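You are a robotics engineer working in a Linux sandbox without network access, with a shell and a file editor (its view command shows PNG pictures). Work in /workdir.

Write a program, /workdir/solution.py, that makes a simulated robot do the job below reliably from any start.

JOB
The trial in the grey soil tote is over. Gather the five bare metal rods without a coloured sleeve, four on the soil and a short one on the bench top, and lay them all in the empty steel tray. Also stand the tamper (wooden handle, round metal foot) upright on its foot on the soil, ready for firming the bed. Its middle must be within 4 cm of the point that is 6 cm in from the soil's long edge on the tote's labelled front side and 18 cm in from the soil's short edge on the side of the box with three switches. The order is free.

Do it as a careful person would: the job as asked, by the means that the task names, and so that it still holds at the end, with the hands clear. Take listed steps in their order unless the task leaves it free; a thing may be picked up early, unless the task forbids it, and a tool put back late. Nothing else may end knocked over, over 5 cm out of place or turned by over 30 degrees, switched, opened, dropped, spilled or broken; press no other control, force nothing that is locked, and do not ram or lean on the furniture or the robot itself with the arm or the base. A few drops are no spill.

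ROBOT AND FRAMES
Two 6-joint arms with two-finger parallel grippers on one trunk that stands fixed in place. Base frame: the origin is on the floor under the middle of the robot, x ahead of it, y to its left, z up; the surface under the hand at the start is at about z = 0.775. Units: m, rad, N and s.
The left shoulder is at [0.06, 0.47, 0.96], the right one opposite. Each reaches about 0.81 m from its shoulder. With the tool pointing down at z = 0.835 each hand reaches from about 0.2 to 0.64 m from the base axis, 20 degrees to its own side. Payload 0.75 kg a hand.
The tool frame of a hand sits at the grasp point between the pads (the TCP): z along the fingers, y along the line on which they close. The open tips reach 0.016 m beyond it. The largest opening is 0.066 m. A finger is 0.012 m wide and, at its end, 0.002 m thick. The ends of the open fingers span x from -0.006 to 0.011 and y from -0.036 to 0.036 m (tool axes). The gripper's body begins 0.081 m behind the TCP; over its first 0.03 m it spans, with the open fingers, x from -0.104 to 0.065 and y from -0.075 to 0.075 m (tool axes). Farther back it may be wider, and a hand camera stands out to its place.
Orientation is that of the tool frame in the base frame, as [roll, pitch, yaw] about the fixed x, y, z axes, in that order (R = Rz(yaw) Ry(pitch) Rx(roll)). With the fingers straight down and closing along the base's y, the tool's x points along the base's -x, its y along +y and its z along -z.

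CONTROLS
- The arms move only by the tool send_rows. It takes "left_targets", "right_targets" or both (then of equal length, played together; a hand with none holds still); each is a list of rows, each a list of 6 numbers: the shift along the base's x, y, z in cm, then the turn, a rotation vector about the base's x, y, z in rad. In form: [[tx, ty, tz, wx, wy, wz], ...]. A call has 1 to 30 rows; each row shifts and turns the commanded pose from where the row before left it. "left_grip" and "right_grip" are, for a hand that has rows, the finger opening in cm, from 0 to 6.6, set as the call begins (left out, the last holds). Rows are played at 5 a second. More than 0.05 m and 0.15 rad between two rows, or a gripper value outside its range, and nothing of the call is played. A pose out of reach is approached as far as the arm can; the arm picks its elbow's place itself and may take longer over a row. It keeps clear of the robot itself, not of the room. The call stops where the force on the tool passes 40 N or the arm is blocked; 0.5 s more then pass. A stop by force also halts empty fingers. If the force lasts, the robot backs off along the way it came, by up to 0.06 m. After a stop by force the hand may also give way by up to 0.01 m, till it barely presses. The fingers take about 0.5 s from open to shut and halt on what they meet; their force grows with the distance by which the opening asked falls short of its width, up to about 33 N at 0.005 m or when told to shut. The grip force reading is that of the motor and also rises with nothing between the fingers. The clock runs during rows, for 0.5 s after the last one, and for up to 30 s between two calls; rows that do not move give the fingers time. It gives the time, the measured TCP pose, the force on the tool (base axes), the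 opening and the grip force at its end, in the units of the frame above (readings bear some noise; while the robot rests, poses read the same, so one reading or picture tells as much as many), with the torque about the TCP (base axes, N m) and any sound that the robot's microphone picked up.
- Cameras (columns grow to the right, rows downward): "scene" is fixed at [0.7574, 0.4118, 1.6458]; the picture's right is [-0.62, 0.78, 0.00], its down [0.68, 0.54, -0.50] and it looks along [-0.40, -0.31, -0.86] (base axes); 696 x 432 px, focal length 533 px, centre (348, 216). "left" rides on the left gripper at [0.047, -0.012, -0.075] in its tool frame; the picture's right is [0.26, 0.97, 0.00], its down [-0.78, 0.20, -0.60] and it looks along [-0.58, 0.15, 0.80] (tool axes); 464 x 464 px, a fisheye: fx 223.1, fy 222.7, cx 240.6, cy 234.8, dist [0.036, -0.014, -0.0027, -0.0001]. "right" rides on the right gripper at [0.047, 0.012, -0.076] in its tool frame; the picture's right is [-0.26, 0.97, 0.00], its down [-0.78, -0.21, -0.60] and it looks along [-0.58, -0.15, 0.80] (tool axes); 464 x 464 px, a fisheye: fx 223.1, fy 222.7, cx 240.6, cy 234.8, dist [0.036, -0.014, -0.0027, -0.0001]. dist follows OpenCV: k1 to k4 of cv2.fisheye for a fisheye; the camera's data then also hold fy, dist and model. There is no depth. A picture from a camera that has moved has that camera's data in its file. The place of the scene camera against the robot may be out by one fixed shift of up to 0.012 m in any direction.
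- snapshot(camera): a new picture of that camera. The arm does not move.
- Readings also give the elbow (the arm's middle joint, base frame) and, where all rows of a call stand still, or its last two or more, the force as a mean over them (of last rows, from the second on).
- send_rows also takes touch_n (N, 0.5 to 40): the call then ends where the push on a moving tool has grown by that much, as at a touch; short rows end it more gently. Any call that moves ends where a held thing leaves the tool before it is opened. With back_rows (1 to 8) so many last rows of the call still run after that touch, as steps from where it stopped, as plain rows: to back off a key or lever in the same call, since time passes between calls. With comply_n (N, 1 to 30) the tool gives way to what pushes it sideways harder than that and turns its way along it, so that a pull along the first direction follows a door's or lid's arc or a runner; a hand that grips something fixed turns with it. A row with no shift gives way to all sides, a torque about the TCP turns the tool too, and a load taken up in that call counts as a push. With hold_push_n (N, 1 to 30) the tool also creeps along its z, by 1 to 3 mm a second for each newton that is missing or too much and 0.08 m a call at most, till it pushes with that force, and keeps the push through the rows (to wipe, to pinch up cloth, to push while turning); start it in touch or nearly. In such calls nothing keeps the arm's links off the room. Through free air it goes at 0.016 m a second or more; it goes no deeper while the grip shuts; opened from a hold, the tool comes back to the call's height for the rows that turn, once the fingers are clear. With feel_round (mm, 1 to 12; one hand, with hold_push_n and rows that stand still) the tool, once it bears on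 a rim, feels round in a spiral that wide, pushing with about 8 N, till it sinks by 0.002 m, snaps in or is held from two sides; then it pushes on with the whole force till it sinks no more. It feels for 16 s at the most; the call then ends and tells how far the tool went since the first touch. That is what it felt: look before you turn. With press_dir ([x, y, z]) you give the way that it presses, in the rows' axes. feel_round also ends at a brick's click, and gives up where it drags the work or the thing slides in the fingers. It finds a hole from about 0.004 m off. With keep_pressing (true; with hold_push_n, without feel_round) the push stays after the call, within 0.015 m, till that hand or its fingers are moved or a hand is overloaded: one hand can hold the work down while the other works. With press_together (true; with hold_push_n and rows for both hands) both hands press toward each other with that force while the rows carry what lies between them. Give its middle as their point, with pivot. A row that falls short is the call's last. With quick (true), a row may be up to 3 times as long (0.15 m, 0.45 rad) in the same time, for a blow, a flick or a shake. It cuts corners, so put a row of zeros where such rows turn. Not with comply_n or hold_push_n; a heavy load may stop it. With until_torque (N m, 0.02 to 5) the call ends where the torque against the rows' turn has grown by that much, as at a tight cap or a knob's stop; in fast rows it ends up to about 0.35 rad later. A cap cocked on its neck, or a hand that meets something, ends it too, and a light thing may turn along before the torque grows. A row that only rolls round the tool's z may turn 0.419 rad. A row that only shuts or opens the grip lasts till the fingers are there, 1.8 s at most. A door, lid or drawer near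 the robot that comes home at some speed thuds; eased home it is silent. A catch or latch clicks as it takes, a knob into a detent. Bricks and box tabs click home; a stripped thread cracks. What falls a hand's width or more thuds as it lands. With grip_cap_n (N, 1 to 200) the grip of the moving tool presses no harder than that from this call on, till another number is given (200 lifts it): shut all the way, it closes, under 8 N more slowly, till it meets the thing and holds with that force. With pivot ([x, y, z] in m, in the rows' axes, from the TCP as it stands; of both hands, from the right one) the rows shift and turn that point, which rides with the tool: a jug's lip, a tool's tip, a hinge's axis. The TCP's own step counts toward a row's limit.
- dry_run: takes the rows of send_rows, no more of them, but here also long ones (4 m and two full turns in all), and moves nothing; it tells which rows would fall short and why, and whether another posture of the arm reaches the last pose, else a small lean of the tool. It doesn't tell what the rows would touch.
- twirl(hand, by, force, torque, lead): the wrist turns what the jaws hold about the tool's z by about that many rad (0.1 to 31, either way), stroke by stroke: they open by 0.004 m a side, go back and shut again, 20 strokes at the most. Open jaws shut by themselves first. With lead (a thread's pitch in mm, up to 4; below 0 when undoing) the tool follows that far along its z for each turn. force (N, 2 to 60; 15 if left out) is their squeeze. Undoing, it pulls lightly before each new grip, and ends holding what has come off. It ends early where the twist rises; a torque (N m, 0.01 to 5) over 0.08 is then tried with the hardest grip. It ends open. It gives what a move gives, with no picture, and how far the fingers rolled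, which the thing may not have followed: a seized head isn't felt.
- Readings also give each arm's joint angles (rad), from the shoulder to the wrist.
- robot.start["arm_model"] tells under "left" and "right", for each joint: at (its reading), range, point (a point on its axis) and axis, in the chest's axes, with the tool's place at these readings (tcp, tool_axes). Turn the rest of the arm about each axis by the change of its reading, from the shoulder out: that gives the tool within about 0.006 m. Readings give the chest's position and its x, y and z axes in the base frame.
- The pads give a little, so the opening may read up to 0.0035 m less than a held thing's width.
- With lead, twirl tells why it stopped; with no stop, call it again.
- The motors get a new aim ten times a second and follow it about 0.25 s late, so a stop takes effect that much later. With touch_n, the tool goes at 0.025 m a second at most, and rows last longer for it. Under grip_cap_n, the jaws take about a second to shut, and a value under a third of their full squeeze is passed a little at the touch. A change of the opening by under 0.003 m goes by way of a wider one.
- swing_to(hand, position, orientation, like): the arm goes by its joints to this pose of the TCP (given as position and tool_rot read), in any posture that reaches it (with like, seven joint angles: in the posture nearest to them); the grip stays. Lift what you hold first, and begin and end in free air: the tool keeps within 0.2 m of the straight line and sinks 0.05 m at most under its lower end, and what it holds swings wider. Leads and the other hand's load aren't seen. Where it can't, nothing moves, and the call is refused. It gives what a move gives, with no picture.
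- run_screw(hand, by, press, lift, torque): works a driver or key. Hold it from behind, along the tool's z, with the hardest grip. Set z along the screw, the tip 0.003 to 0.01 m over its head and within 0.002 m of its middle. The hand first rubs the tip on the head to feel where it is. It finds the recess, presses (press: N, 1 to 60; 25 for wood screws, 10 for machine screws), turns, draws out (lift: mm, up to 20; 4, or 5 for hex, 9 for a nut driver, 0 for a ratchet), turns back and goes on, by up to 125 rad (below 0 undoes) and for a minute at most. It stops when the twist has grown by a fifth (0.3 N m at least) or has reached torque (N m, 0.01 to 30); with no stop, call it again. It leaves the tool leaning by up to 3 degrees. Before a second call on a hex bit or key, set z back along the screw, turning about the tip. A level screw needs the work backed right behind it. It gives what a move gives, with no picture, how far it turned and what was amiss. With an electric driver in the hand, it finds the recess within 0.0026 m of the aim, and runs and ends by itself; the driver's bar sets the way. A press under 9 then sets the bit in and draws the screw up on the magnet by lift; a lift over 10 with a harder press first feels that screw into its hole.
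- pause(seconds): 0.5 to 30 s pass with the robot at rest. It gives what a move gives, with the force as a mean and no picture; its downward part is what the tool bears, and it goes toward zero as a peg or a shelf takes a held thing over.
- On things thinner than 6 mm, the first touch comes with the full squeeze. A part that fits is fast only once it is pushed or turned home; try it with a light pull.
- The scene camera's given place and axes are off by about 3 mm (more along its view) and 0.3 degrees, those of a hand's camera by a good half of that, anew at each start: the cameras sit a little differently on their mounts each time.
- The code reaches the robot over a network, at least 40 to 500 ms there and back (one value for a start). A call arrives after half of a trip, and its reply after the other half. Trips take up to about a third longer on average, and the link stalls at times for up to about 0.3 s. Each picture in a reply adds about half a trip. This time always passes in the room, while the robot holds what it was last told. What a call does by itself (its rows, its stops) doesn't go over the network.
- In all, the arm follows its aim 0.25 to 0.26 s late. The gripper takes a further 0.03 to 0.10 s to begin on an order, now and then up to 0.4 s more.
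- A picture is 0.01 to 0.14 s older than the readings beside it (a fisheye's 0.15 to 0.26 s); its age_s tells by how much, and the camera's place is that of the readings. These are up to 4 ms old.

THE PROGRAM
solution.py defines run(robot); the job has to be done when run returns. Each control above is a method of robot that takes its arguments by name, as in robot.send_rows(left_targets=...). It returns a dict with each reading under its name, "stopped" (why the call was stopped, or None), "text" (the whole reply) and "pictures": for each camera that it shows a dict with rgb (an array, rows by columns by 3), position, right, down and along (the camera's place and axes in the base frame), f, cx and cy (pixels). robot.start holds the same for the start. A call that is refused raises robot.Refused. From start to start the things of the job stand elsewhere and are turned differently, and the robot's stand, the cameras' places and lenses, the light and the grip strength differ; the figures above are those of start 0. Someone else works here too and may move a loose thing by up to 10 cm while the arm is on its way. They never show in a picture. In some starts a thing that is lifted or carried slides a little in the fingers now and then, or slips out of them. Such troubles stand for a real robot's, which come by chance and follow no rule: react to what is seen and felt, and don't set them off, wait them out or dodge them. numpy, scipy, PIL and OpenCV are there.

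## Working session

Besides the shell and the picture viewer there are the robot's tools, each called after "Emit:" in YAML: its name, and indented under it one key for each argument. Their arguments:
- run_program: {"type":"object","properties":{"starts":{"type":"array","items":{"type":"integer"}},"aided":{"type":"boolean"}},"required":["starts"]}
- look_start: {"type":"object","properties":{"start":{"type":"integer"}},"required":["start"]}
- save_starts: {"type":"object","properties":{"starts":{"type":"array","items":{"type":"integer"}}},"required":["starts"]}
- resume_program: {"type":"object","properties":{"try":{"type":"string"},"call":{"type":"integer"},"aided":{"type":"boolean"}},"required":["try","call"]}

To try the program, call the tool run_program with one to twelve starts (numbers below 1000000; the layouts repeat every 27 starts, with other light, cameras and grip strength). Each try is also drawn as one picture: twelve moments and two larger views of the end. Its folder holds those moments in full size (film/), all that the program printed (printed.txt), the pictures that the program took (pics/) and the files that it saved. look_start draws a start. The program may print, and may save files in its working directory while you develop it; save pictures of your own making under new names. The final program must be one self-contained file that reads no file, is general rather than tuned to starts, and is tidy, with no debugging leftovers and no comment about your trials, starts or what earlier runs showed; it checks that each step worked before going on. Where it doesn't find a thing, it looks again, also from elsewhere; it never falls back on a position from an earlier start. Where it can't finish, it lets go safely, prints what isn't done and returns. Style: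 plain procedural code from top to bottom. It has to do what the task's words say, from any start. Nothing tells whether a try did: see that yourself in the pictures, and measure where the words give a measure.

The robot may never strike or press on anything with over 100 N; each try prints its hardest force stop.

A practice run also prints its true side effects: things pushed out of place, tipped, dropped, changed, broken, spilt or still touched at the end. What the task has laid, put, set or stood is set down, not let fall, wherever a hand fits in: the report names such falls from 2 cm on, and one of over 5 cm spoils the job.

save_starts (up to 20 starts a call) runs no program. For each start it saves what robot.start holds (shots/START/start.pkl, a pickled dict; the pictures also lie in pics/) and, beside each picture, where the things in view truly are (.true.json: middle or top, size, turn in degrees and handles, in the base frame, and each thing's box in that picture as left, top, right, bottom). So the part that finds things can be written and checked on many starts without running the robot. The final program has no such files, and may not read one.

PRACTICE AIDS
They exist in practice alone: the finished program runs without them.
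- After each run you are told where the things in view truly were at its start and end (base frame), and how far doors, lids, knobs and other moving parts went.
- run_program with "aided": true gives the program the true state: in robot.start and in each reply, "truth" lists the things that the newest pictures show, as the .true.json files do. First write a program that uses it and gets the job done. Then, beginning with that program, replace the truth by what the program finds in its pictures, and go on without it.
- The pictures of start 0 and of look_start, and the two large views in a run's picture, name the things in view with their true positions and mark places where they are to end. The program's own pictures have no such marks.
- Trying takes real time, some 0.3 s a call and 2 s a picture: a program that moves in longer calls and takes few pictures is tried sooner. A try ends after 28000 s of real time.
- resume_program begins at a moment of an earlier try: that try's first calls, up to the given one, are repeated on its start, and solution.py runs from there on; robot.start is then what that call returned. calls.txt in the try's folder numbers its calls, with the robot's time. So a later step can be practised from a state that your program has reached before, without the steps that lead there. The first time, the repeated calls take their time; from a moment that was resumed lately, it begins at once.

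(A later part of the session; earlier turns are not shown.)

View /workdir/v/prof.png

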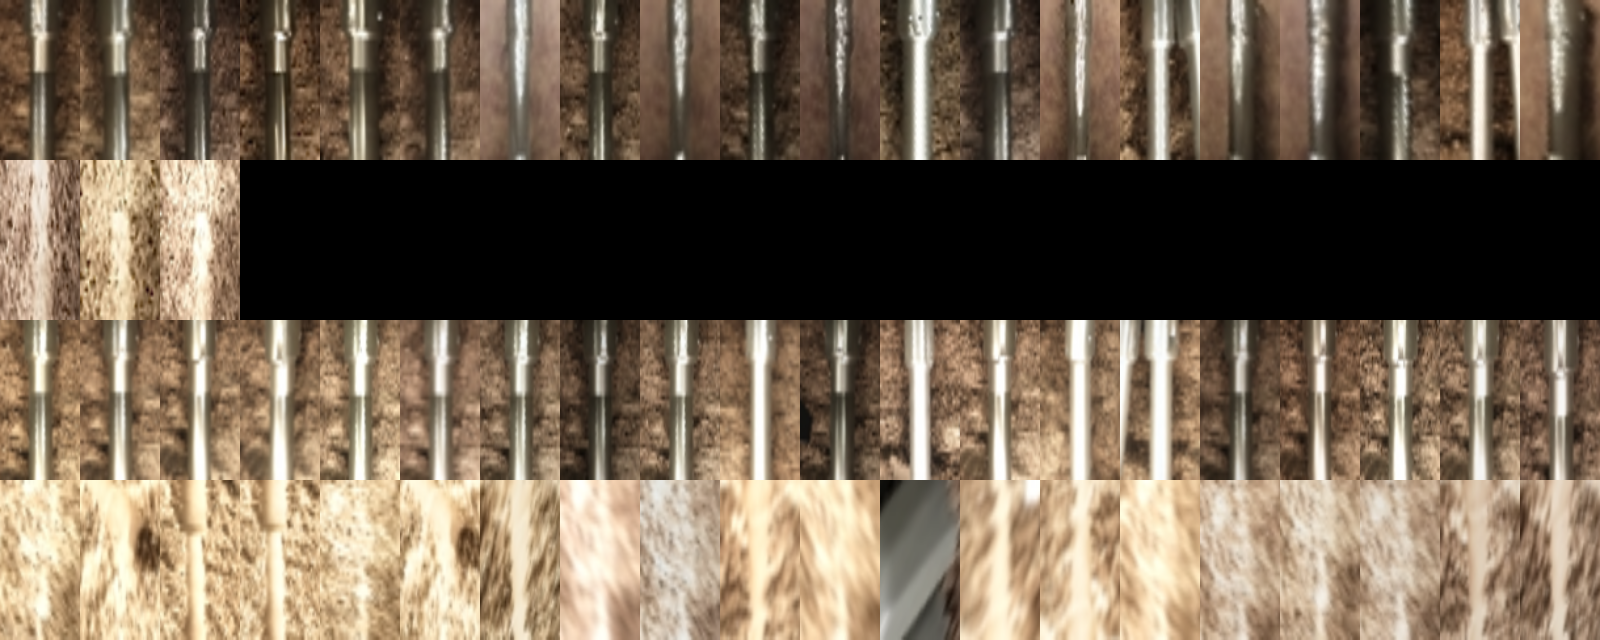

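```bash
cd /workdir && ls && wc -l src/*.py && cat src/a_head.py src/b_geom.py src/c_find.py
```

```text
build.sh
ed.py
exp
geo.py
kin.py
lk.py
mech1.py
montage.py
o1
o2
pics
reg0.py
runs
shots
sol.py
solution.py
src
start0
summ.sh
t1.py
t2.py
t3.py
t4.py
t5.py
t_again.py
t_again2.py
t_again3.py
t_col.py
t_err.py
t_fp.py
t_laid.py
t_ly.py
t_plan.py
t_prof.py
t_prof2.py
t_scene.py
t_scene2.py
t_shape.py
t_shape2.py
t_tamper.py
t_traydata.py
t_trayview.py
tau.py
tr.py
truecam.py
v
   57 src/a_head.py
  152 src/b_geom.py
   88 src/c_find.py
  205 src/d_rods.py
   73 src/e_register.py
  184 src/f_arm.py
  258 src/g_plan.py
  450 src/h_job.py
   36 src/x_dev.py
 1503 total
"""Gather the bare rods into the steel tray and stand the tamper on the soil."""
import cv2
import numpy as np
from scipy.optimize import least_squares, linear_sum_assignment
from scipy.spatial.transform import Rotation

# Sizes of the things (m).  A rounded rectangle is (half length, half width, corner radius).
BENCH = 0.775
SOIL = BENCH + 0.073
SOIL_GRAIN = SOIL - 0.004            # the height at which the soil's texture shows
RIM = BENCH + 0.122
TOTE_RIM = (0.200, 0.300, 0.045)     # the tote's x runs from its labelled front to its back
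TOTE_BASE = (0.193, 0.294, 0.045)
TOTE_MOUTH = (0.192, 0.270, 0.030)
TOTE_BED = (0.191, 0.263, 0.030)
TOTE_LUGS = 0.243                    # lugs stand in from the tote's short sides as far as this
SOIL_EDGES = (0.195, 0.295)
TAMPER_GOAL = np.array([0.06 - SOIL_EDGES[0], SOIL_EDGES[1] - 0.18])     # in the tote's frame
TRAY_FLOOR = BENCH + 0.003
TRAY_TOP = BENCH + 0.025
TRAY_RIM = (0.150, 0.100, 0.020)
TRAY_BASE = (0.146, 0.096, 0.018)
ROD_COUNT, ROD_LENGTH = 5, 0.125
ROD_AXIS = 0.010                     # a lying rod's axis above what it lies on
SHAFT = 0.0085
FOOT_RADIUS, FOOT_HEIGHT = 0.035, 0.012
HANDLE_RADIUS, HANDLE_FROM, TAMPER_HEIGHT = 0.015, 0.048, 0.135
LYING_SLANT, LYING_GRIP = 1.73, 0.021     # a lying tamper: its axis from upright, its gripped point over the ground
UP = np.array([0.0, 0.0, 1.0])
NOWHERE = np.array([9.0, 9.0, 0.0])   # the place of a tray that has not been found

# The robot.  A pose is (x, y, z, yaw, roll, pitch) of the TCP: with all angles zero the fingers point down and close
# along y; pitch tips them toward the heading yaw and roll leans them about that heading.
SHOULDER = {'left': np.array([0.06, 0.47, 0.96]), 'right': np.array([0.06, -0.47, 0.96])}
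UPPER_ARM, FOREARM, HAND_LENGTH = 0.306, 0.300, 0.200
EASY_REACH, FULL_REACH = 0.565, 0.596       # shoulder to wrist
PARKED = {'left': np.array([0.27, 0.58, 1.08, 0, 0, 0]), 'right': np.array([0.27, -0.55, 1.08, 0, 0, 0])}
LOOKOUTS = (('left', (-0.12, 0.1)), ('left', (-0.35, -0.12)), ('left', (-0.35, 0.3)), ('right', (-0.35, -0.35)),
            ('right', (-0.35, -0.65)), ('right', (-0.15, -0.15)), ('left', (-0.35, 0.6)))     # in the tote's frame
PLINTH_FRONT, PLINTH_TOP = 0.173, 0.835     # the robot keeps its hands out of this corner, where its own body is
WIDE_OPEN, HANDLE_OPENING, ROD_OPENING = 0.066, 0.05, 0.029
PAD = np.array([0.005, 0.0, 0.007])         # where a rod's axis lies between the pads, in tool axes
HANDLE_PAD = np.array([0.003, 0.0, -0.004])  # and where the tamper's handle does
HANDLE_GRIP = 0.100                         # the height at which the handle is gripped
HEADROOM = 0.04
PICTURE_AGE = 0.5                           # s by which a hand camera's picture may lag
STILL = [0.0] * 6
FORBIDDEN = 20                              # the cost of a pose that must not be used
DETOUR = 5                                  # the cost of setting a thing down on the bench on its way
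MOST_STEPS, MOST_MISSES = 24, 4             # carries in all; failed tries of a hand at one spot

# The hand's outlines (x, z) in tool axes: a finger, then the body's parts, each with its half width in y.
FINGER = ((-0.004, 0.016), (0.011, 0.016), (0.028, -0.045), (0.02, -0.081), (-0.02, -0.081), (-0.026, -0.045))
HAND_PARTS = ((((0.055, -0.069), (0.065, -0.083), (0.049, -0.095), (0.039, -0.081)), 0.024),
              (((-0.022, -0.081), (0.022, -0.081), (0.022, -0.111), (-0.022, -0.111)), 0.075),
              (((-0.06, -0.103), (-0.1, -0.086), (-0.11, -0.11), (-0.07, -0.13), (-0.02, -0.125)), 0.024),
              (((-0.028, -0.111), (0.028, -0.111), (0.035, -0.23), (-0.035, -0.23)), 0.04))


# ---------------------------------------------------------------- geometry

def heading(yaw):
    return np.stack([np.cos(yaw), np.sin(yaw)], -1)


def across(yaw):
    return np.stack([-np.sin(yaw), np.cos(yaw)], -1)


def unit(vectors):
    return vectors / np.linalg.norm(vectors, axis=-1, keepdims=True)


def wrap(angle, period=2 * np.pi):
    return (angle + period / 2) % period - period / 2


def to_local(points, place):
    """Coordinates of points in the frame of a place (x, y, yaw)."""
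    x, y = points[..., 0] - place[0], points[..., 1] - place[1]
    return np.stack([x * np.cos(place[2]) + y * np.sin(place[2]), y * np.cos(place[2]) - x * np.sin(place[2])], -1)


def to_world(local, place):
    return place[:2] + local[..., :1] * heading(place[2]) + local[..., 1:2] * across(place[2])


def outside(points, place, shape):
    """Signed distance from points to a rounded rectangle, negative inside it."""
    local = np.abs(to_local(points, place))
    x, y = local[..., 0] - shape[0] + shape[2], local[..., 1] - shape[1] + shape[2]
    return np.sqrt(np.maximum(x, 0) ** 2 + np.maximum(y, 0) ** 2) + np.minimum(np.maximum(x, y), 0) - shape[2]


def outline(shape, per_side):
    """Points and outward normals round a rounded rectangle."""
    core = np.array(shape[:2]) - shape[2]
    corners = core * np.array([[1, -1], [1, 1], [-1, 1], [-1, -1], [1, -1]])
    points, angles = [], []
    for side in range(4):
        count = per_side[side % 2]
        share = (np.arange(count)[:, None] + 0.5) / max(count, 1)
        points += list(corners[side] + share * (corners[side + 1] - corners[side])) + [corners[side + 1]] * 4
        angles += [side * np.pi / 2] * count + list((side + np.arange(0.125, 1, 0.25)) * np.pi / 2)
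    normals = heading(np.array(angles))
    return np.array(points) + shape[2] * normals, normals


def best_place(score, start, spans, steps, rounds):
    """Grid search for the highest score, narrowed round by round.  Gives the place and its score."""
    best, spans, steps = np.array(start, float), np.array(spans, float), np.array(steps, float)
    for _ in range(rounds):
        axes = [mid + step * np.arange(-round(span / step), round(span / step) + 1)
                for mid, span, step in zip(best, spans, steps)]
        places = np.stack(np.meshgrid(*axes, indexing='ij'), -1).reshape(-1, len(best))
        scores = np.concatenate([score(places[k:k + 4000]) for k in range(0, len(places), 4000)])
        best = places[np.argmax(scores)]
        spans, steps = np.minimum(spans, 1.5 * steps), steps / 2
    return best, scores.max()


# ---------------------------------------------------------------- pictures

def project(picture, points):
    """Pixels at which a picture shows these points."""
    local = (points - picture['position']) @ picture['axes'].T
    radius = np.hypot(local[..., 0], local[..., 1]) + 1e-9
    if picture.get('model') == 'fisheye':
        angle = np.arctan2(radius, local[..., 2])
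        scale = angle * np.polyval(np.r_[picture['dist'][::-1], 1], angle ** 2) / radius
    else:
        scale = 1 / np.maximum(local[..., 2], 1e-3)
    focal = np.array([picture['f'], picture.get('fy', picture['f'])])
    return (np.array([picture['cx'], picture['cy']]) + focal * local[..., :2] * scale[..., None]).astype(np.float32)


def sample(image, pixels):
    flat = pixels.reshape(-1, 2).astype(np.float32)
    padded = np.pad(flat, ((0, -len(flat) % 1000), (0, 0))).reshape(-1, 1000, 2)
    values = cv2.remap(image, padded, None, cv2.INTER_LINEAR)
    return values.reshape((-1,) + image.shape[2:])[:len(flat)].reshape(pixels.shape[:-1] + image.shape[2:])


def colour_cast(picture):
    """The redness that grey things and brown things (bench, soil) have in this camera."""
    rgb = cv2.GaussianBlur(picture['rgb'].astype(np.float32), (0, 0), 0.8)
    lit = rgb[(rgb[..., 1] > 45) & (rgb[..., 1] < 220)]
    red = np.clip((lit[:, 0] - lit[:, 1]) / (lit[:, 0] + lit[:, 1] + 10), -0.12, 0.2)
    grey, brown = np.percentile(red, [5, 95])
    for _ in range(10):
        split = (grey + brown) / 2
        grey, brown = np.median(red[red < split]), np.median(red[red >= split])
    yellow = (lit[:, 1] - lit[:, 2]) / (lit[:, 1] + lit[:, 2] + 10)
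    return grey, brown, np.median(yellow[red >= split])


def prepared(picture, cast):
    """A picture with its axes and its maps: redness, brown, wood, lit (neither black nor off the picture) and log."""
    rgb = cv2.GaussianBlur(picture['rgb'].astype(np.float32), (0, 0), 0.7)
    red = (rgb[..., 0] - rgb[..., 1]) / (rgb[..., 0] + rgb[..., 1] + 10)
    yellow = (rgb[..., 1] - rgb[..., 2]) / (rgb[..., 1] + rgb[..., 2] + 10)
    redness = ((red - cast[0]) / (cast[1] - cast[0])).astype(np.float32)
    brown = np.clip(redness, 0, 1)
    wood = np.clip((yellow - cast[2] - 0.07) / 0.07, 0, 1) * np.clip(2 * brown - 0.6, 0, 1)
    return dict(picture, position=np.array(picture['position'], float),
                axes=np.array([picture['right'], picture['down'], picture['along']], float),
                redness=redness, brown=brown, wood=wood.astype(np.float32),
                lit=(rgb.max(-1) > 8).astype(np.float32), log=np.log(picture['rgb'].astype(np.float32) + 12))


def behind_fingers(picture, points):
    """Which of these points a hand camera's own fingers hide."""
    eye, gap = picture['eye_in_hand'], picture['gap']
    sight = (points - picture['position']) @ picture['hand_axes']
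    reach = (0.011 - eye[0]) / np.minimum(sight[..., 0], -1e-6)
    beside, depth = np.abs(eye[1] + reach * sight[..., 1]) - gap / 2, eye[2] + reach * sight[..., 2]
    outer = np.maximum(0.022 - 0.62 * beside, -0.018)
    return (depth < np.minimum(outer, 0.036 + 3 * beside)) & (beside > -0.018) | (depth < -0.07)


def top_view(picture, middle, half, z, step):
    """The picture as seen straight from above on the level plane at z."""
    xs, ys = [mid + np.arange(-span, span + step / 2, step) for mid, span in zip(middle, half)]
    points = np.stack(np.meshgrid(xs, ys, [z], indexing='ij'), -1)[:, :, 0]
    pixels = project(picture, points)
    view = {name: sample(picture[name], pixels) for name in ('redness', 'brown', 'wood', 'lit', 'log')}
    view['lit'] = view['lit'] > 0.99
    if 'hand_axes' in picture:
        view['lit'] &= ~behind_fingers(picture, points) & (unit(picture['position'] - points)[..., 2] > 0.35)
        view['lit'] &= np.linalg.norm(pixels - [picture['cx'], picture['cy']], axis=-1) < 1.05 * picture['f']
    return dict(view, points=points, origin=points[0, 0, :2], step=step, z=z, eye=picture['position'])


def at(view, image, points):
    return sample(image, ((points[..., :2] - view['origin']) / view['step'])[..., ::-1])


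def slide(points, eye, z_from, z_to):
    """Where the lines of sight through points at one height pass another height."""
    return eye[:2] + (points[..., :2] - eye[:2]) * (eye[2] - z_to) / (eye[2] - z_from)


def clear_of_tote(view, tote):
    """For each point of a top view: by how much its line of sight misses the tote's walls."""
    def distance(z, shape):
        return outside(slide(view['points'], view['eye'], view['z'], z), tote, shape)
    if view['z'] > SOIL - 0.02:
        return -np.maximum(distance(RIM, TOTE_MOUTH), distance(SOIL, TOTE_BED))
    return np.minimum.reduce([distance(z, TOTE_RIM) for z in np.linspace(max(view['z'], BENCH), RIM, 4)])


# ---------------------------------------------------------------- finding things

def silhouette(view, places, rings, per_side, hole=False):
    """Outline in a top view of a body spanned by rings (shape, z), for many places at once."""
    forward, sideways = heading(places[:, 2])[:, None], across(places[:, 2])[:, None]
    edge = None
    for shape, z in rings:
        local, normals = outline(shape, per_side)
        normals = normals[:, :1] * forward + normals[:, 1:] * sideways
        points = slide(places[:, None, :2] + local[:, :1] * forward + local[:, 1:] * sideways,
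                       view['eye'], z, view['z'])
        if edge is not None:
            farther = ((points - edge) * normals).sum(-1, keepdims=True) > 0
            points = np.where(farther != hole, points, edge)
        edge = points
    return edge, normals


def rise(view, image, seen, points, normals, width):
    """Mean rise of an image across an outline, counted where both sides of it are seen."""
    signed = np.dstack([image, seen]).astype(np.float32)
    beyond, within = at(view, signed, points + width * normals), at(view, signed, points - width * normals)
    return ((beyond[..., 0] - within[..., 0]) * np.minimum(beyond[..., 1], within[..., 1]) ** 2).mean(-1)


def blurred(view, image, size):
    return cv2.GaussianBlur(image.astype(np.float32), (0, 0), size / view['step'])


def find_tote(picture):
    """Place (x, y, yaw) of the tote, a grey band between the brown bench and the brown soil."""
    view = top_view(picture, (0.7, 0.1), (0.5, 0.75), RIM, 0.002)
    place, spans, steps = (0.75, 0.1, 0.0), (0.2, 0.36, 0.6), (0.012, 0.018, 0.05)
    for width, rounds in ((0.008, 2), (0.003, 3)):
        brown = blurred(view, view['brown'], width / 2)

        def score(places):
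            outer = silhouette(view, places, [(TOTE_RIM, RIM), (TOTE_BASE, BENCH)], (18, 10))
            inner = silhouette(view, places, [(TOTE_MOUTH, RIM), (TOTE_BED, SOIL)], (18, 10), hole=True)
            return rise(view, brown, view['lit'], *outer, width) - rise(view, brown, view['lit'], *inner, width)

        place, quality = best_place(score, place, spans, steps, rounds)
        spans, steps = (0.012, 0.012, 0.04), (0.003, 0.003, 0.01)
    return place, quality


def find_bench_edge(picture, tote):
    """A place on the bench's front edge, with its x pointing across the bench."""
    front = to_world(np.array([-TOTE_RIM[0] - 0.35, 0.0]), tote)
    view = top_view(picture, front, (0.3, 0.7), BENCH, 0.003)
    brown, along = blurred(view, view['brown'], 0.003), np.linspace(-0.6, 0.6, 80)[:, None]

    def score(lines):
        normals = heading(lines[:, 1])[:, None]
        return rise(view, brown, view['lit'], front + lines[:, :1, None] * normals + along * across(lines[:, 1])[:, None],
                    normals, 0.008)

    (offset, yaw), _ = best_place(score, (0, tote[2]), (0.2, 0.1), (0.004, 0.01), 2)
    return np.r_[front + offset * heading(yaw), yaw]


def find_tray(picture, tote, near=None):
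    """Place (x, y, yaw of the long side) of the tray: grey on brown, with a sharp rim."""
    front = to_world(np.array([-TOTE_RIM[0] - 0.2, 0.0]), tote)
    view = top_view(picture, front if near is None else near[:2], (0.38, 0.7) if near is None else (0.22, 0.22),
                    TRAY_TOP, 0.002 if near is None else 0.001)
    seen = view['lit'] & (clear_of_tote(view, tote) > 0.002)
    light = view['log'].mean(-1)
    line = np.clip(4 * np.abs(blurred(view, light, 0.001) - blurred(view, light, 0.003)), 0, 0.5) * seen
    if near is None:
        place, spans, steps = (*front, 0.0), (0.16, 0.48, np.pi / 2), (0.01, 0.01, 0.08)
    else:
        place, spans, steps = near, (0.024, 0.024, 0.16), (0.004, 0.004, 0.04)
    for width, rounds in ((0.008, 2), (0.003, 4)):
        brown, rim = blurred(view, view['brown'], width / 2), blurred(view, line, width / 2)
        filled = blurred(view, view['brown'] * seen, 0.01)

        def score(places):
            edge, normals = silhouette(view, places, [(TRAY_RIM, TRAY_TOP), (TRAY_BASE, BENCH)], (10, 16))
            top = silhouette(view, places, [(TRAY_RIM, TRAY_TOP)], (10, 16))[0] - 0.002 * normals
            return (rise(view, brown, seen, edge, normals, width) + at(view, rim, top).mean(-1)
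                    - 0.5 * at(view, filled, top[:, ::3] - 0.035 * normals[:, ::3]).mean(-1))

        place, quality = best_place(score, place, spans, steps, rounds)
        spans, steps = (0.012, 0.012, 0.08), (0.003, 0.003, 0.02)
    return place, quality
```

```bash
cd /workdir && cat src/d_rods.py src/e_register.py
```

```text
def disc(size, step):
    count = int(size / step) | 1
    return cv2.getStructuringElement(cv2.MORPH_ELLIPSE, (count, count))


def bar_filter(view, yaw, offset, width):
    """Kernel that averages over a bar 0.07 m long, set sideways by offset."""
    ticks = np.arange(-round(0.04 / view['step']), round(0.04 / view['step']) + 1) * view['step']
    local = to_local(np.stack(np.meshgrid(ticks, ticks, indexing='ij'), -1), np.array([0, 0, yaw]))
    kernel = np.clip((width / 2 - np.abs(local[..., 1] - offset)) / view['step'] + 0.5, 0, 1)
    kernel *= np.abs(local[..., 0]) < 0.035
    return (kernel / kernel.sum()).astype(np.float32)


def measure_rod(view, metal, seen, place):
    """Trace the rod that passes through a place: middle, direction (head to tip), length.  None if it is no rod."""
    along, sideways = np.arange(-0.16, 0.1601, 0.002), np.arange(-0.024, 0.0241, 0.0005)
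    local = np.stack(np.meshgrid(along, sideways, indexing='ij'), -1)
    centre, axis = len(along) // 2, len(sideways) // 2
    for _ in range(3):
        points = to_world(local, place)
        strip, known = at(view, metal, points), at(view, seen.astype(np.float32), points) > 0.9
        on_rod = np.convolve(strip[:, axis - 8:axis + 9].mean(1), np.ones(3) / 3, 'same') > 0.45
        first, last = centre - np.argmin(on_rod[centre::-1]) + 1, centre + np.argmin(on_rod[centre:]) - 1
        if last - first < 20:
            return None
        rows = np.arange(first, last + 1)
        edges = []
        for half, sure in ((strip[rows, axis::-1], known[rows, axis::-1]), (strip[rows, axis:], known[rows, axis:])):
            index = np.argmax(half < 0.5, axis=1)
            found = (index > 6) & sure[np.arange(len(rows)), np.minimum(index + 2, axis)]
            edges.append(np.where(found, (index - 0.5) * 0.0005, np.nan))
        sight = np.r_[view['eye'][:2] - place[:2], view['eye'][2] - view['z']]
        stretch = np.hypot(1, sight[:2] @ across(place[2]) / sight[2])
        widths, middles = (edges[0] + edges[1]) / stretch, (edges[1] - edges[0]) / 2
        if np.isfinite(middles).sum() < 12:
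            middles = np.where(np.isfinite(edges[0]), SHAFT * stretch - edges[0], edges[1] - SHAFT * stretch)
        good = np.isfinite(middles)
        if good.sum() < 12:
            return None
        line = least_squares(lambda k: k[0] + k[1] * along[rows][good] - middles[good], [0, 0],
                             loss='cauchy', f_scale=0.0007).x
        middle = (along[first] + along[last]) / 2
        ends_seen = [known[max(first - 3, 0), axis], known[min(last + 3, len(along) - 1), axis]]
        place = np.r_[to_world(np.array([middle, line[0] + line[1] * middle]), place), place[2] + np.arctan(line[1])]
    width = np.nanmedian(widths) if np.isfinite(widths).any() else 2 * SHAFT
    bulk = [np.nan_to_num(widths[part], nan=width + 0.003).mean() for part in (slice(5, 17), slice(-17, -5))]
    if bulk[1] > bulk[0]:
        place[2] += np.pi
        ends_seen.reverse()
    return dict(place=place, length=along[last] - along[first], width=width, ends_seen=ends_seen)


def rod_distance(points, rod):
    """Level distance from points to a rod's axis."""
    local = np.abs(to_local(points, rod['place']))
    return np.hypot(np.maximum(local[..., 0] - rod['length'] / 2, 0), local[..., 1])


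def clear_of_tamper(view, tamper):
    """Which points of a top view the tamper doesn't hide."""
    clear = np.ones_like(view['lit'])
    for centre, radius in tamper_balls(tamper) if tamper else []:
        clear &= np.linalg.norm(slide(view['points'], view['eye'], view['z'], centre[2]) - centre[:2], axis=-1) > radius
    return clear


def find_rods(picture, world, ground, middle, half, step):
    """The bare rods that lie on the soil or on the bench: grey bars on brown."""
    view = top_view(picture, middle, half, ground + ROD_AXIS, step)
    seen = view['lit'] & (clear_of_tote(view, world['tote']) > 0.001) & clear_of_tamper(view, world['tamper'])
    if ground == SOIL:
        seen &= np.abs(to_local(view['points'], world['tote'])[..., 1]) < TOTE_LUGS
    else:
        seen &= to_local(slide(view['points'], view['eye'], view['z'], BENCH), world['edge'])[..., 0] > 0.004
        for z in (BENCH, TRAY_TOP):
            seen &= outside(slide(view['points'], view['eye'], view['z'], z), world['tray'], TRAY_RIM) > 0.003
    grey = ((view['brown'] < 0.5) & seen).astype(np.uint8)
    seen &= cv2.dilate(cv2.morphologyEx(grey, cv2.MORPH_OPEN, disc(0.065, step)), disc(0.008, step)) == 0
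    if not seen.any():
        return []
    redness = view['redness'] / max(np.median(view['redness'][seen]), 0.7)
    metal = (np.clip(1.55 - 2 * redness, 0, 1) * seen).astype(np.float32)
    yaws = np.arange(0, np.pi, np.pi / 30)
    ridges = np.array([cv2.filter2D(metal, -1, bar_filter(view, yaw, 0, 0.012) - bar_filter(view, yaw, 0.016, 0.005) / 2
                                    - bar_filter(view, yaw, -0.016, 0.005) / 2, borderType=cv2.BORDER_CONSTANT)
                       for yaw in yaws])
    strength, rods = ridges.max(0), []
    for _ in range(14):
        peak = np.unravel_index(np.argmax(strength), strength.shape)
        if strength[peak] < 0.42:
            break
        place = np.r_[view['points'][peak][:2], yaws[np.argmax(ridges[:, peak[0], peak[1]])]]
        rod = measure_rod(view, metal, seen, place)
        if rod is not None:
            shortest = 0.085 if all(rod['ends_seen']) else 0.05
            fresh = all(rod_distance(rod['place'], other) > 0.01 for other in rods)
            if shortest < rod['length'] < 0.17 and 0.007 < rod['width'] < 0.028 and fresh:
                rods.append(dict(rod, ground=ground, strength=strength[peak]))
            strength[rod_distance(view['points'], rod) < 0.014] = 0
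        strength[rod_distance(view['points'], dict(place=place, length=0.05)) < 0.012] = 0
    return rods


def find_laid_rods(picture, world):
    """The rods in the tray: bars warmer in colour than its floor and, where a hand's camera sees it glare, darker."""
    tray = world['tray']
    view = top_view(picture, tray[:2], (0.16, 0.16), TRAY_FLOOR + ROD_AXIS, 0.001)
    seen = view['lit'] & clear_of_tamper(view, world['tamper']) & (clear_of_tote(view, world['tote']) > 0.003)
    seen &= outside(view['points'], tray, TRAY_RIM) < -0.008
    shade = 3.5 * (view['log'][..., 2] - view['log'][..., 0]) + ('hand_axes' in picture) * view['log'].mean(-1)
    layers = np.dstack([blurred(view, shade, 0.001), seen]).astype(np.float32)
    local = (view['points'][..., :2] - tray[:2]).astype(np.float32)
    places, spots, edges = [], [], []
    for yaw in np.arange(0, np.pi, np.pi / 60):
        points = to_world(local, np.r_[tray[:2], yaw].astype(np.float32))
        turned, known = np.moveaxis(at(view, layers, points), -1, 0)
        slope = np.gradient(turned, axis=1) * (known > 0.99)
        slope /= np.abs(slope) + 0.02
        sides = [np.roll(cv2.dilate(way * slope, np.ones((1, 5))), -10 * way, axis=1) for way in (-1, 1)]
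        strength = cv2.blur(np.minimum(*[cv2.blur(side, (1, 115)) for side in sides]), (3, 15))
        for row, column in np.argwhere((strength == cv2.dilate(strength, np.ones((41, 9)))) & (strength > 0.3)):
            rows, columns = np.arange(row - 57, row + 58) % len(local), (column + np.array([[-10], [10]])) % len(local)
            if outside(points[rows, column], tray, TRAY_BASE).max() < -0.003:
                places.append(np.r_[points[row, column], yaw].astype(float))
                spots.append(points[rows, columns])
                edges.append([side[rows, column] for side in sides])
    rods, spots, edges = [], np.array(spots), np.array(edges)
    while len(edges) and len(rods) < ROD_COUNT:
        strength = edges.mean(-1).min(-1)
        if strength.max() < 0.38:
            break
        rods.append(dict(place=places[np.argmax(strength)], length=ROD_LENGTH, ends_seen=[True, True],
                         ground=TRAY_FLOOR, strength=strength.max()))
        edges *= rod_distance(spots, rods[-1]) > 0.0135
    return rods


def tamper_balls(tamper):
    """The tamper as a chain of balls (centre, radius)."""
    foot, axis = tamper['foot'], tamper['axis']
    side = np.cross(axis, [1, 0, 0] if axis[2] > 0.7 else UP)
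    side /= np.linalg.norm(side)
    ring = [np.cos(a) * side + np.sin(a) * np.cross(axis, side) for a in np.arange(0, 2 * np.pi, np.pi / 6)]
    balls = [(foot + 0.006 * axis + 0.027 * spoke, 0.011) for spoke in ring] + [(foot + 0.006 * axis, 0.02)]
    balls += [(foot + height * axis, 0.009) for height in np.arange(0.02, HANDLE_FROM, 0.01)]
    return balls + [(foot + height * axis, HANDLE_RADIUS + 0.001) for height in np.arange(HANDLE_FROM + 0.01, 0.126, 0.01)]


def tamper_places(places, ground, lying):
    """Feet and axes of tampers that stand or lie with the point at which they are gripped over these places."""
    slant = LYING_SLANT if lying else 0.0
    axes = np.c_[np.sin(slant) * heading(places[:, 2]), np.full(len(places), np.cos(slant))]
    grips = np.c_[places[:, :2], np.full(len(places), ground + (LYING_GRIP if lying else HANDLE_GRIP))]
    return grips - HANDLE_GRIP * axes, axes


def tamper_fit(picture, feet, axes):
    """How well a picture shows tampers with these feet and axes: a wooden handle on a grey disc."""
    feet, axes = feet[:, None], axes[:, None]

    def look(name, points):
        return sample(picture[name], project(picture, points))

    handle = feet + np.linspace(HANDLE_FROM + 0.006, TAMPER_HEIGHT - 0.012, 7)[:, None] * axes
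    side = unit(np.cross(axes, handle - picture['position']))
    ends = feet + np.array([HANDLE_FROM - 0.014, TAMPER_HEIGHT + 0.012])[:, None] * axes
    wooden = (sum(look('wood', handle + 0.008 * way * side) - look('wood', handle + 0.021 * way * side)
                  for way in (-1, 1)).mean(-1) / 2 - 0.15 * look('wood', ends).sum(-1))
    level, angles = unit(np.cross(axes, UP + [1e-6, 0, 0])), np.arange(0.1, 2 * np.pi, np.pi / 8)[:, None]
    spokes = np.cos(angles) * level + np.sin(angles) * np.cross(axes, level)
    rim = feet + FOOT_HEIGHT / 2 * axes + FOOT_RADIUS * spokes
    normals = unit(np.cross(np.cross(axes, spokes), rim - picture['position']))
    normals *= np.sign((normals * spokes).sum(-1, keepdims=True))
    rim += FOOT_HEIGHT / 2 * np.sign((normals * axes).sum(-1, keepdims=True)) * axes
    grey = (1 - look('brown', rim - 0.004 * normals)) * look('lit', rim - 0.004 * normals)
    if 'hand_axes' in picture:
        grey *= ~behind_fingers(picture, rim)
    return 0.55 * wooden + (grey * (0.1 + 0.35 * look('brown', rim + 0.004 * normals))).mean(-1)


def find_tamper(picture, tote, ground, middle, half):
    """The tamper, standing or lying on this ground, and how well it fits the picture."""
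    found = []
    for lying in (False, True):
        def score(places):
            feet, axes = tamper_places(places, ground, lying)
            inside = np.maximum(outside(feet, tote, TOTE_BED), outside(places, tote, TOTE_BED))
            beside = np.minimum(outside(feet, tote, TOTE_BASE), outside(places, tote, TOTE_BASE))
            likely = (inside < 0.01 if ground == SOIL else beside > -0.005)
            grips = feet + HANDLE_GRIP * axes
            likely &= sample(picture['wood'], project(picture, grips)) > 0.2
            if 'hand_axes' in picture:
                likely &= np.linalg.norm(grips - picture['position'], axis=1) < 0.5
            scores = np.zeros(len(places))
            if likely.any():
                scores[likely] = tamper_fit(picture, feet[likely], axes[likely])
            return scores

        place, quality = best_place(score, (*middle, 0), (*half, np.pi * lying), (0.006, 0.006, 0.2), 4)
        feet, axes = tamper_places(place[None], ground, lying)
        found.append(dict(foot=feet[0], axis=axes[0], ground=ground, lying=lying, quality=quality))
    return max(found, key=lambda tamper: tamper['quality'] - 0.03 * tamper['lying'])


# ---------------------------------------------------------------- where the hand truly is

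def grain(view, tote):
    """The fine texture of the brown ground in a top view (zero elsewhere), and where that ground is."""
    ground = (view['brown'] > 0.5) & view['lit'] & (clear_of_tote(view, tote) > 0.004)
    ground = cv2.morphologyEx(ground.astype(np.uint8), cv2.MORPH_CLOSE, np.ones((3, 3)))
    ground = cv2.erode(ground, np.ones((3, 3))).astype(np.float32)
    layers = np.dstack([view['log'].mean(-1), 2 * (view['log'][..., 1] - view['log'][..., 2])]) * ground[..., None]
    fine, coarse = [blurred(view, layers, size) / (blurred(view, ground, size)[..., None] + 1e-4)
                    for size in (0.0015, 0.008)]
    return np.clip(fine - coarse, -0.2, 0.2) * ground[..., None], ground


def shifted(picture, change):
    """The picture with its camera shifted by change[:3] and turned by change[3:]."""
    turn = Rotation.from_rotvec(change[3:]).as_matrix()
    return dict(picture, position=picture['position'] + change[:3], axes=picture['axes'] @ turn.T,
                hand_axes=turn @ picture['hand_axes'])


def match_ground(picture, scene, tote, reach):
    """Patches of ground in both pictures: their directions in the hand camera, their places and their likeness."""
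    sights, places, likeness = [], [], []
    step, size = 0.0015, 14
    slack = int(np.ceil(reach / step))
    for z in (BENCH, SOIL_GRAIN):
        half = min(0.3, 1.7 * (picture['position'][2] - z) + 0.03)
        view = top_view(picture, picture['position'][:2], (half, half), z, step)
        mine, my_ground = grain(view, tote)
        theirs, their_ground = grain(top_view(scene, picture['position'][:2], (half, half), z, step), tote)
        theirs = np.pad(theirs, ((slack, slack), (slack, slack), (0, 0)))
        for row in range(size, len(mine) - size, size):
            for column in range(size, len(mine) - size, size):
                patch = np.s_[row - size:row + size + 1, column - size:column + size + 1]
                if my_ground[patch].mean() < 0.45 or their_ground[patch].mean() < 0.35:
                    continue
                window = theirs[row - size:row + size + 1 + 2 * slack, column - size:column + size + 1 + 2 * slack]
                fits = cv2.matchTemplate(window, mine[patch], cv2.TM_CCORR_NORMED)
                i, j = np.unravel_index(np.argmax(fits), fits.shape)
                if fits[i, j] < 0.3 or min(i, j) == 0 or max(i, j) == 2 * slack:
                    continue
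                fraction = [(a - c) / (2 * (a - 2 * b + c) - 1e-9) for a, b, c in (fits[i - 1:i + 2, j], fits[i, j - 1:j + 2])]
                point = view['points'][row, column]
                sights.append(picture['axes'] @ (point - picture['position']))
                places.append(point + step * np.array([i - slack + fraction[0], j - slack + fraction[1], 0]))
                likeness.append(fits[i, j])
    return np.array(sights), np.array(places), np.array(likeness)


def register(picture, scene, tote, doubt):
    """Correct a hand camera's place by the ground's texture as the scene camera sees it.  None if too little matches."""
    change = np.zeros(6)
    for reach, scales in ((doubt, (0.015, 0.007, 0.003)), (0.007, (0.003, 0.002))):
        sights, places, likeness = match_ground(shifted(picture, change), scene, tote, reach)
        DEV['reg'] = len(places)  # DEV
        if len(places) < 10:
            return None

        def misses(trial):
            camera = shifted(picture, trial)
            rays = sights @ camera['axes']
            depth = (places[:, 2] - camera['position'][2]) / rays[:, 2]
            return (camera['position'] + rays * depth[:, None] - places)[:, :2]

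        for scale in np.repeat(scales, 3):
            weights = likeness / (1 + (np.linalg.norm(misses(change), axis=1) / scale) ** 2)
            change = least_squares(lambda trial: np.r_[(misses(trial) * weights[:, None]).ravel() / 0.002,
                                                       trial[:3] / (doubt / 4), trial[3:] / doubt], change).x
    agreeing = np.linalg.norm(misses(change), axis=1) < 0.003
    DEV['reg'] = (int(agreeing.sum()), len(agreeing))  # DEV
    return shifted(picture, change) if agreeing.sum() >= 10 and agreeing.mean() > 0.5 else None
```

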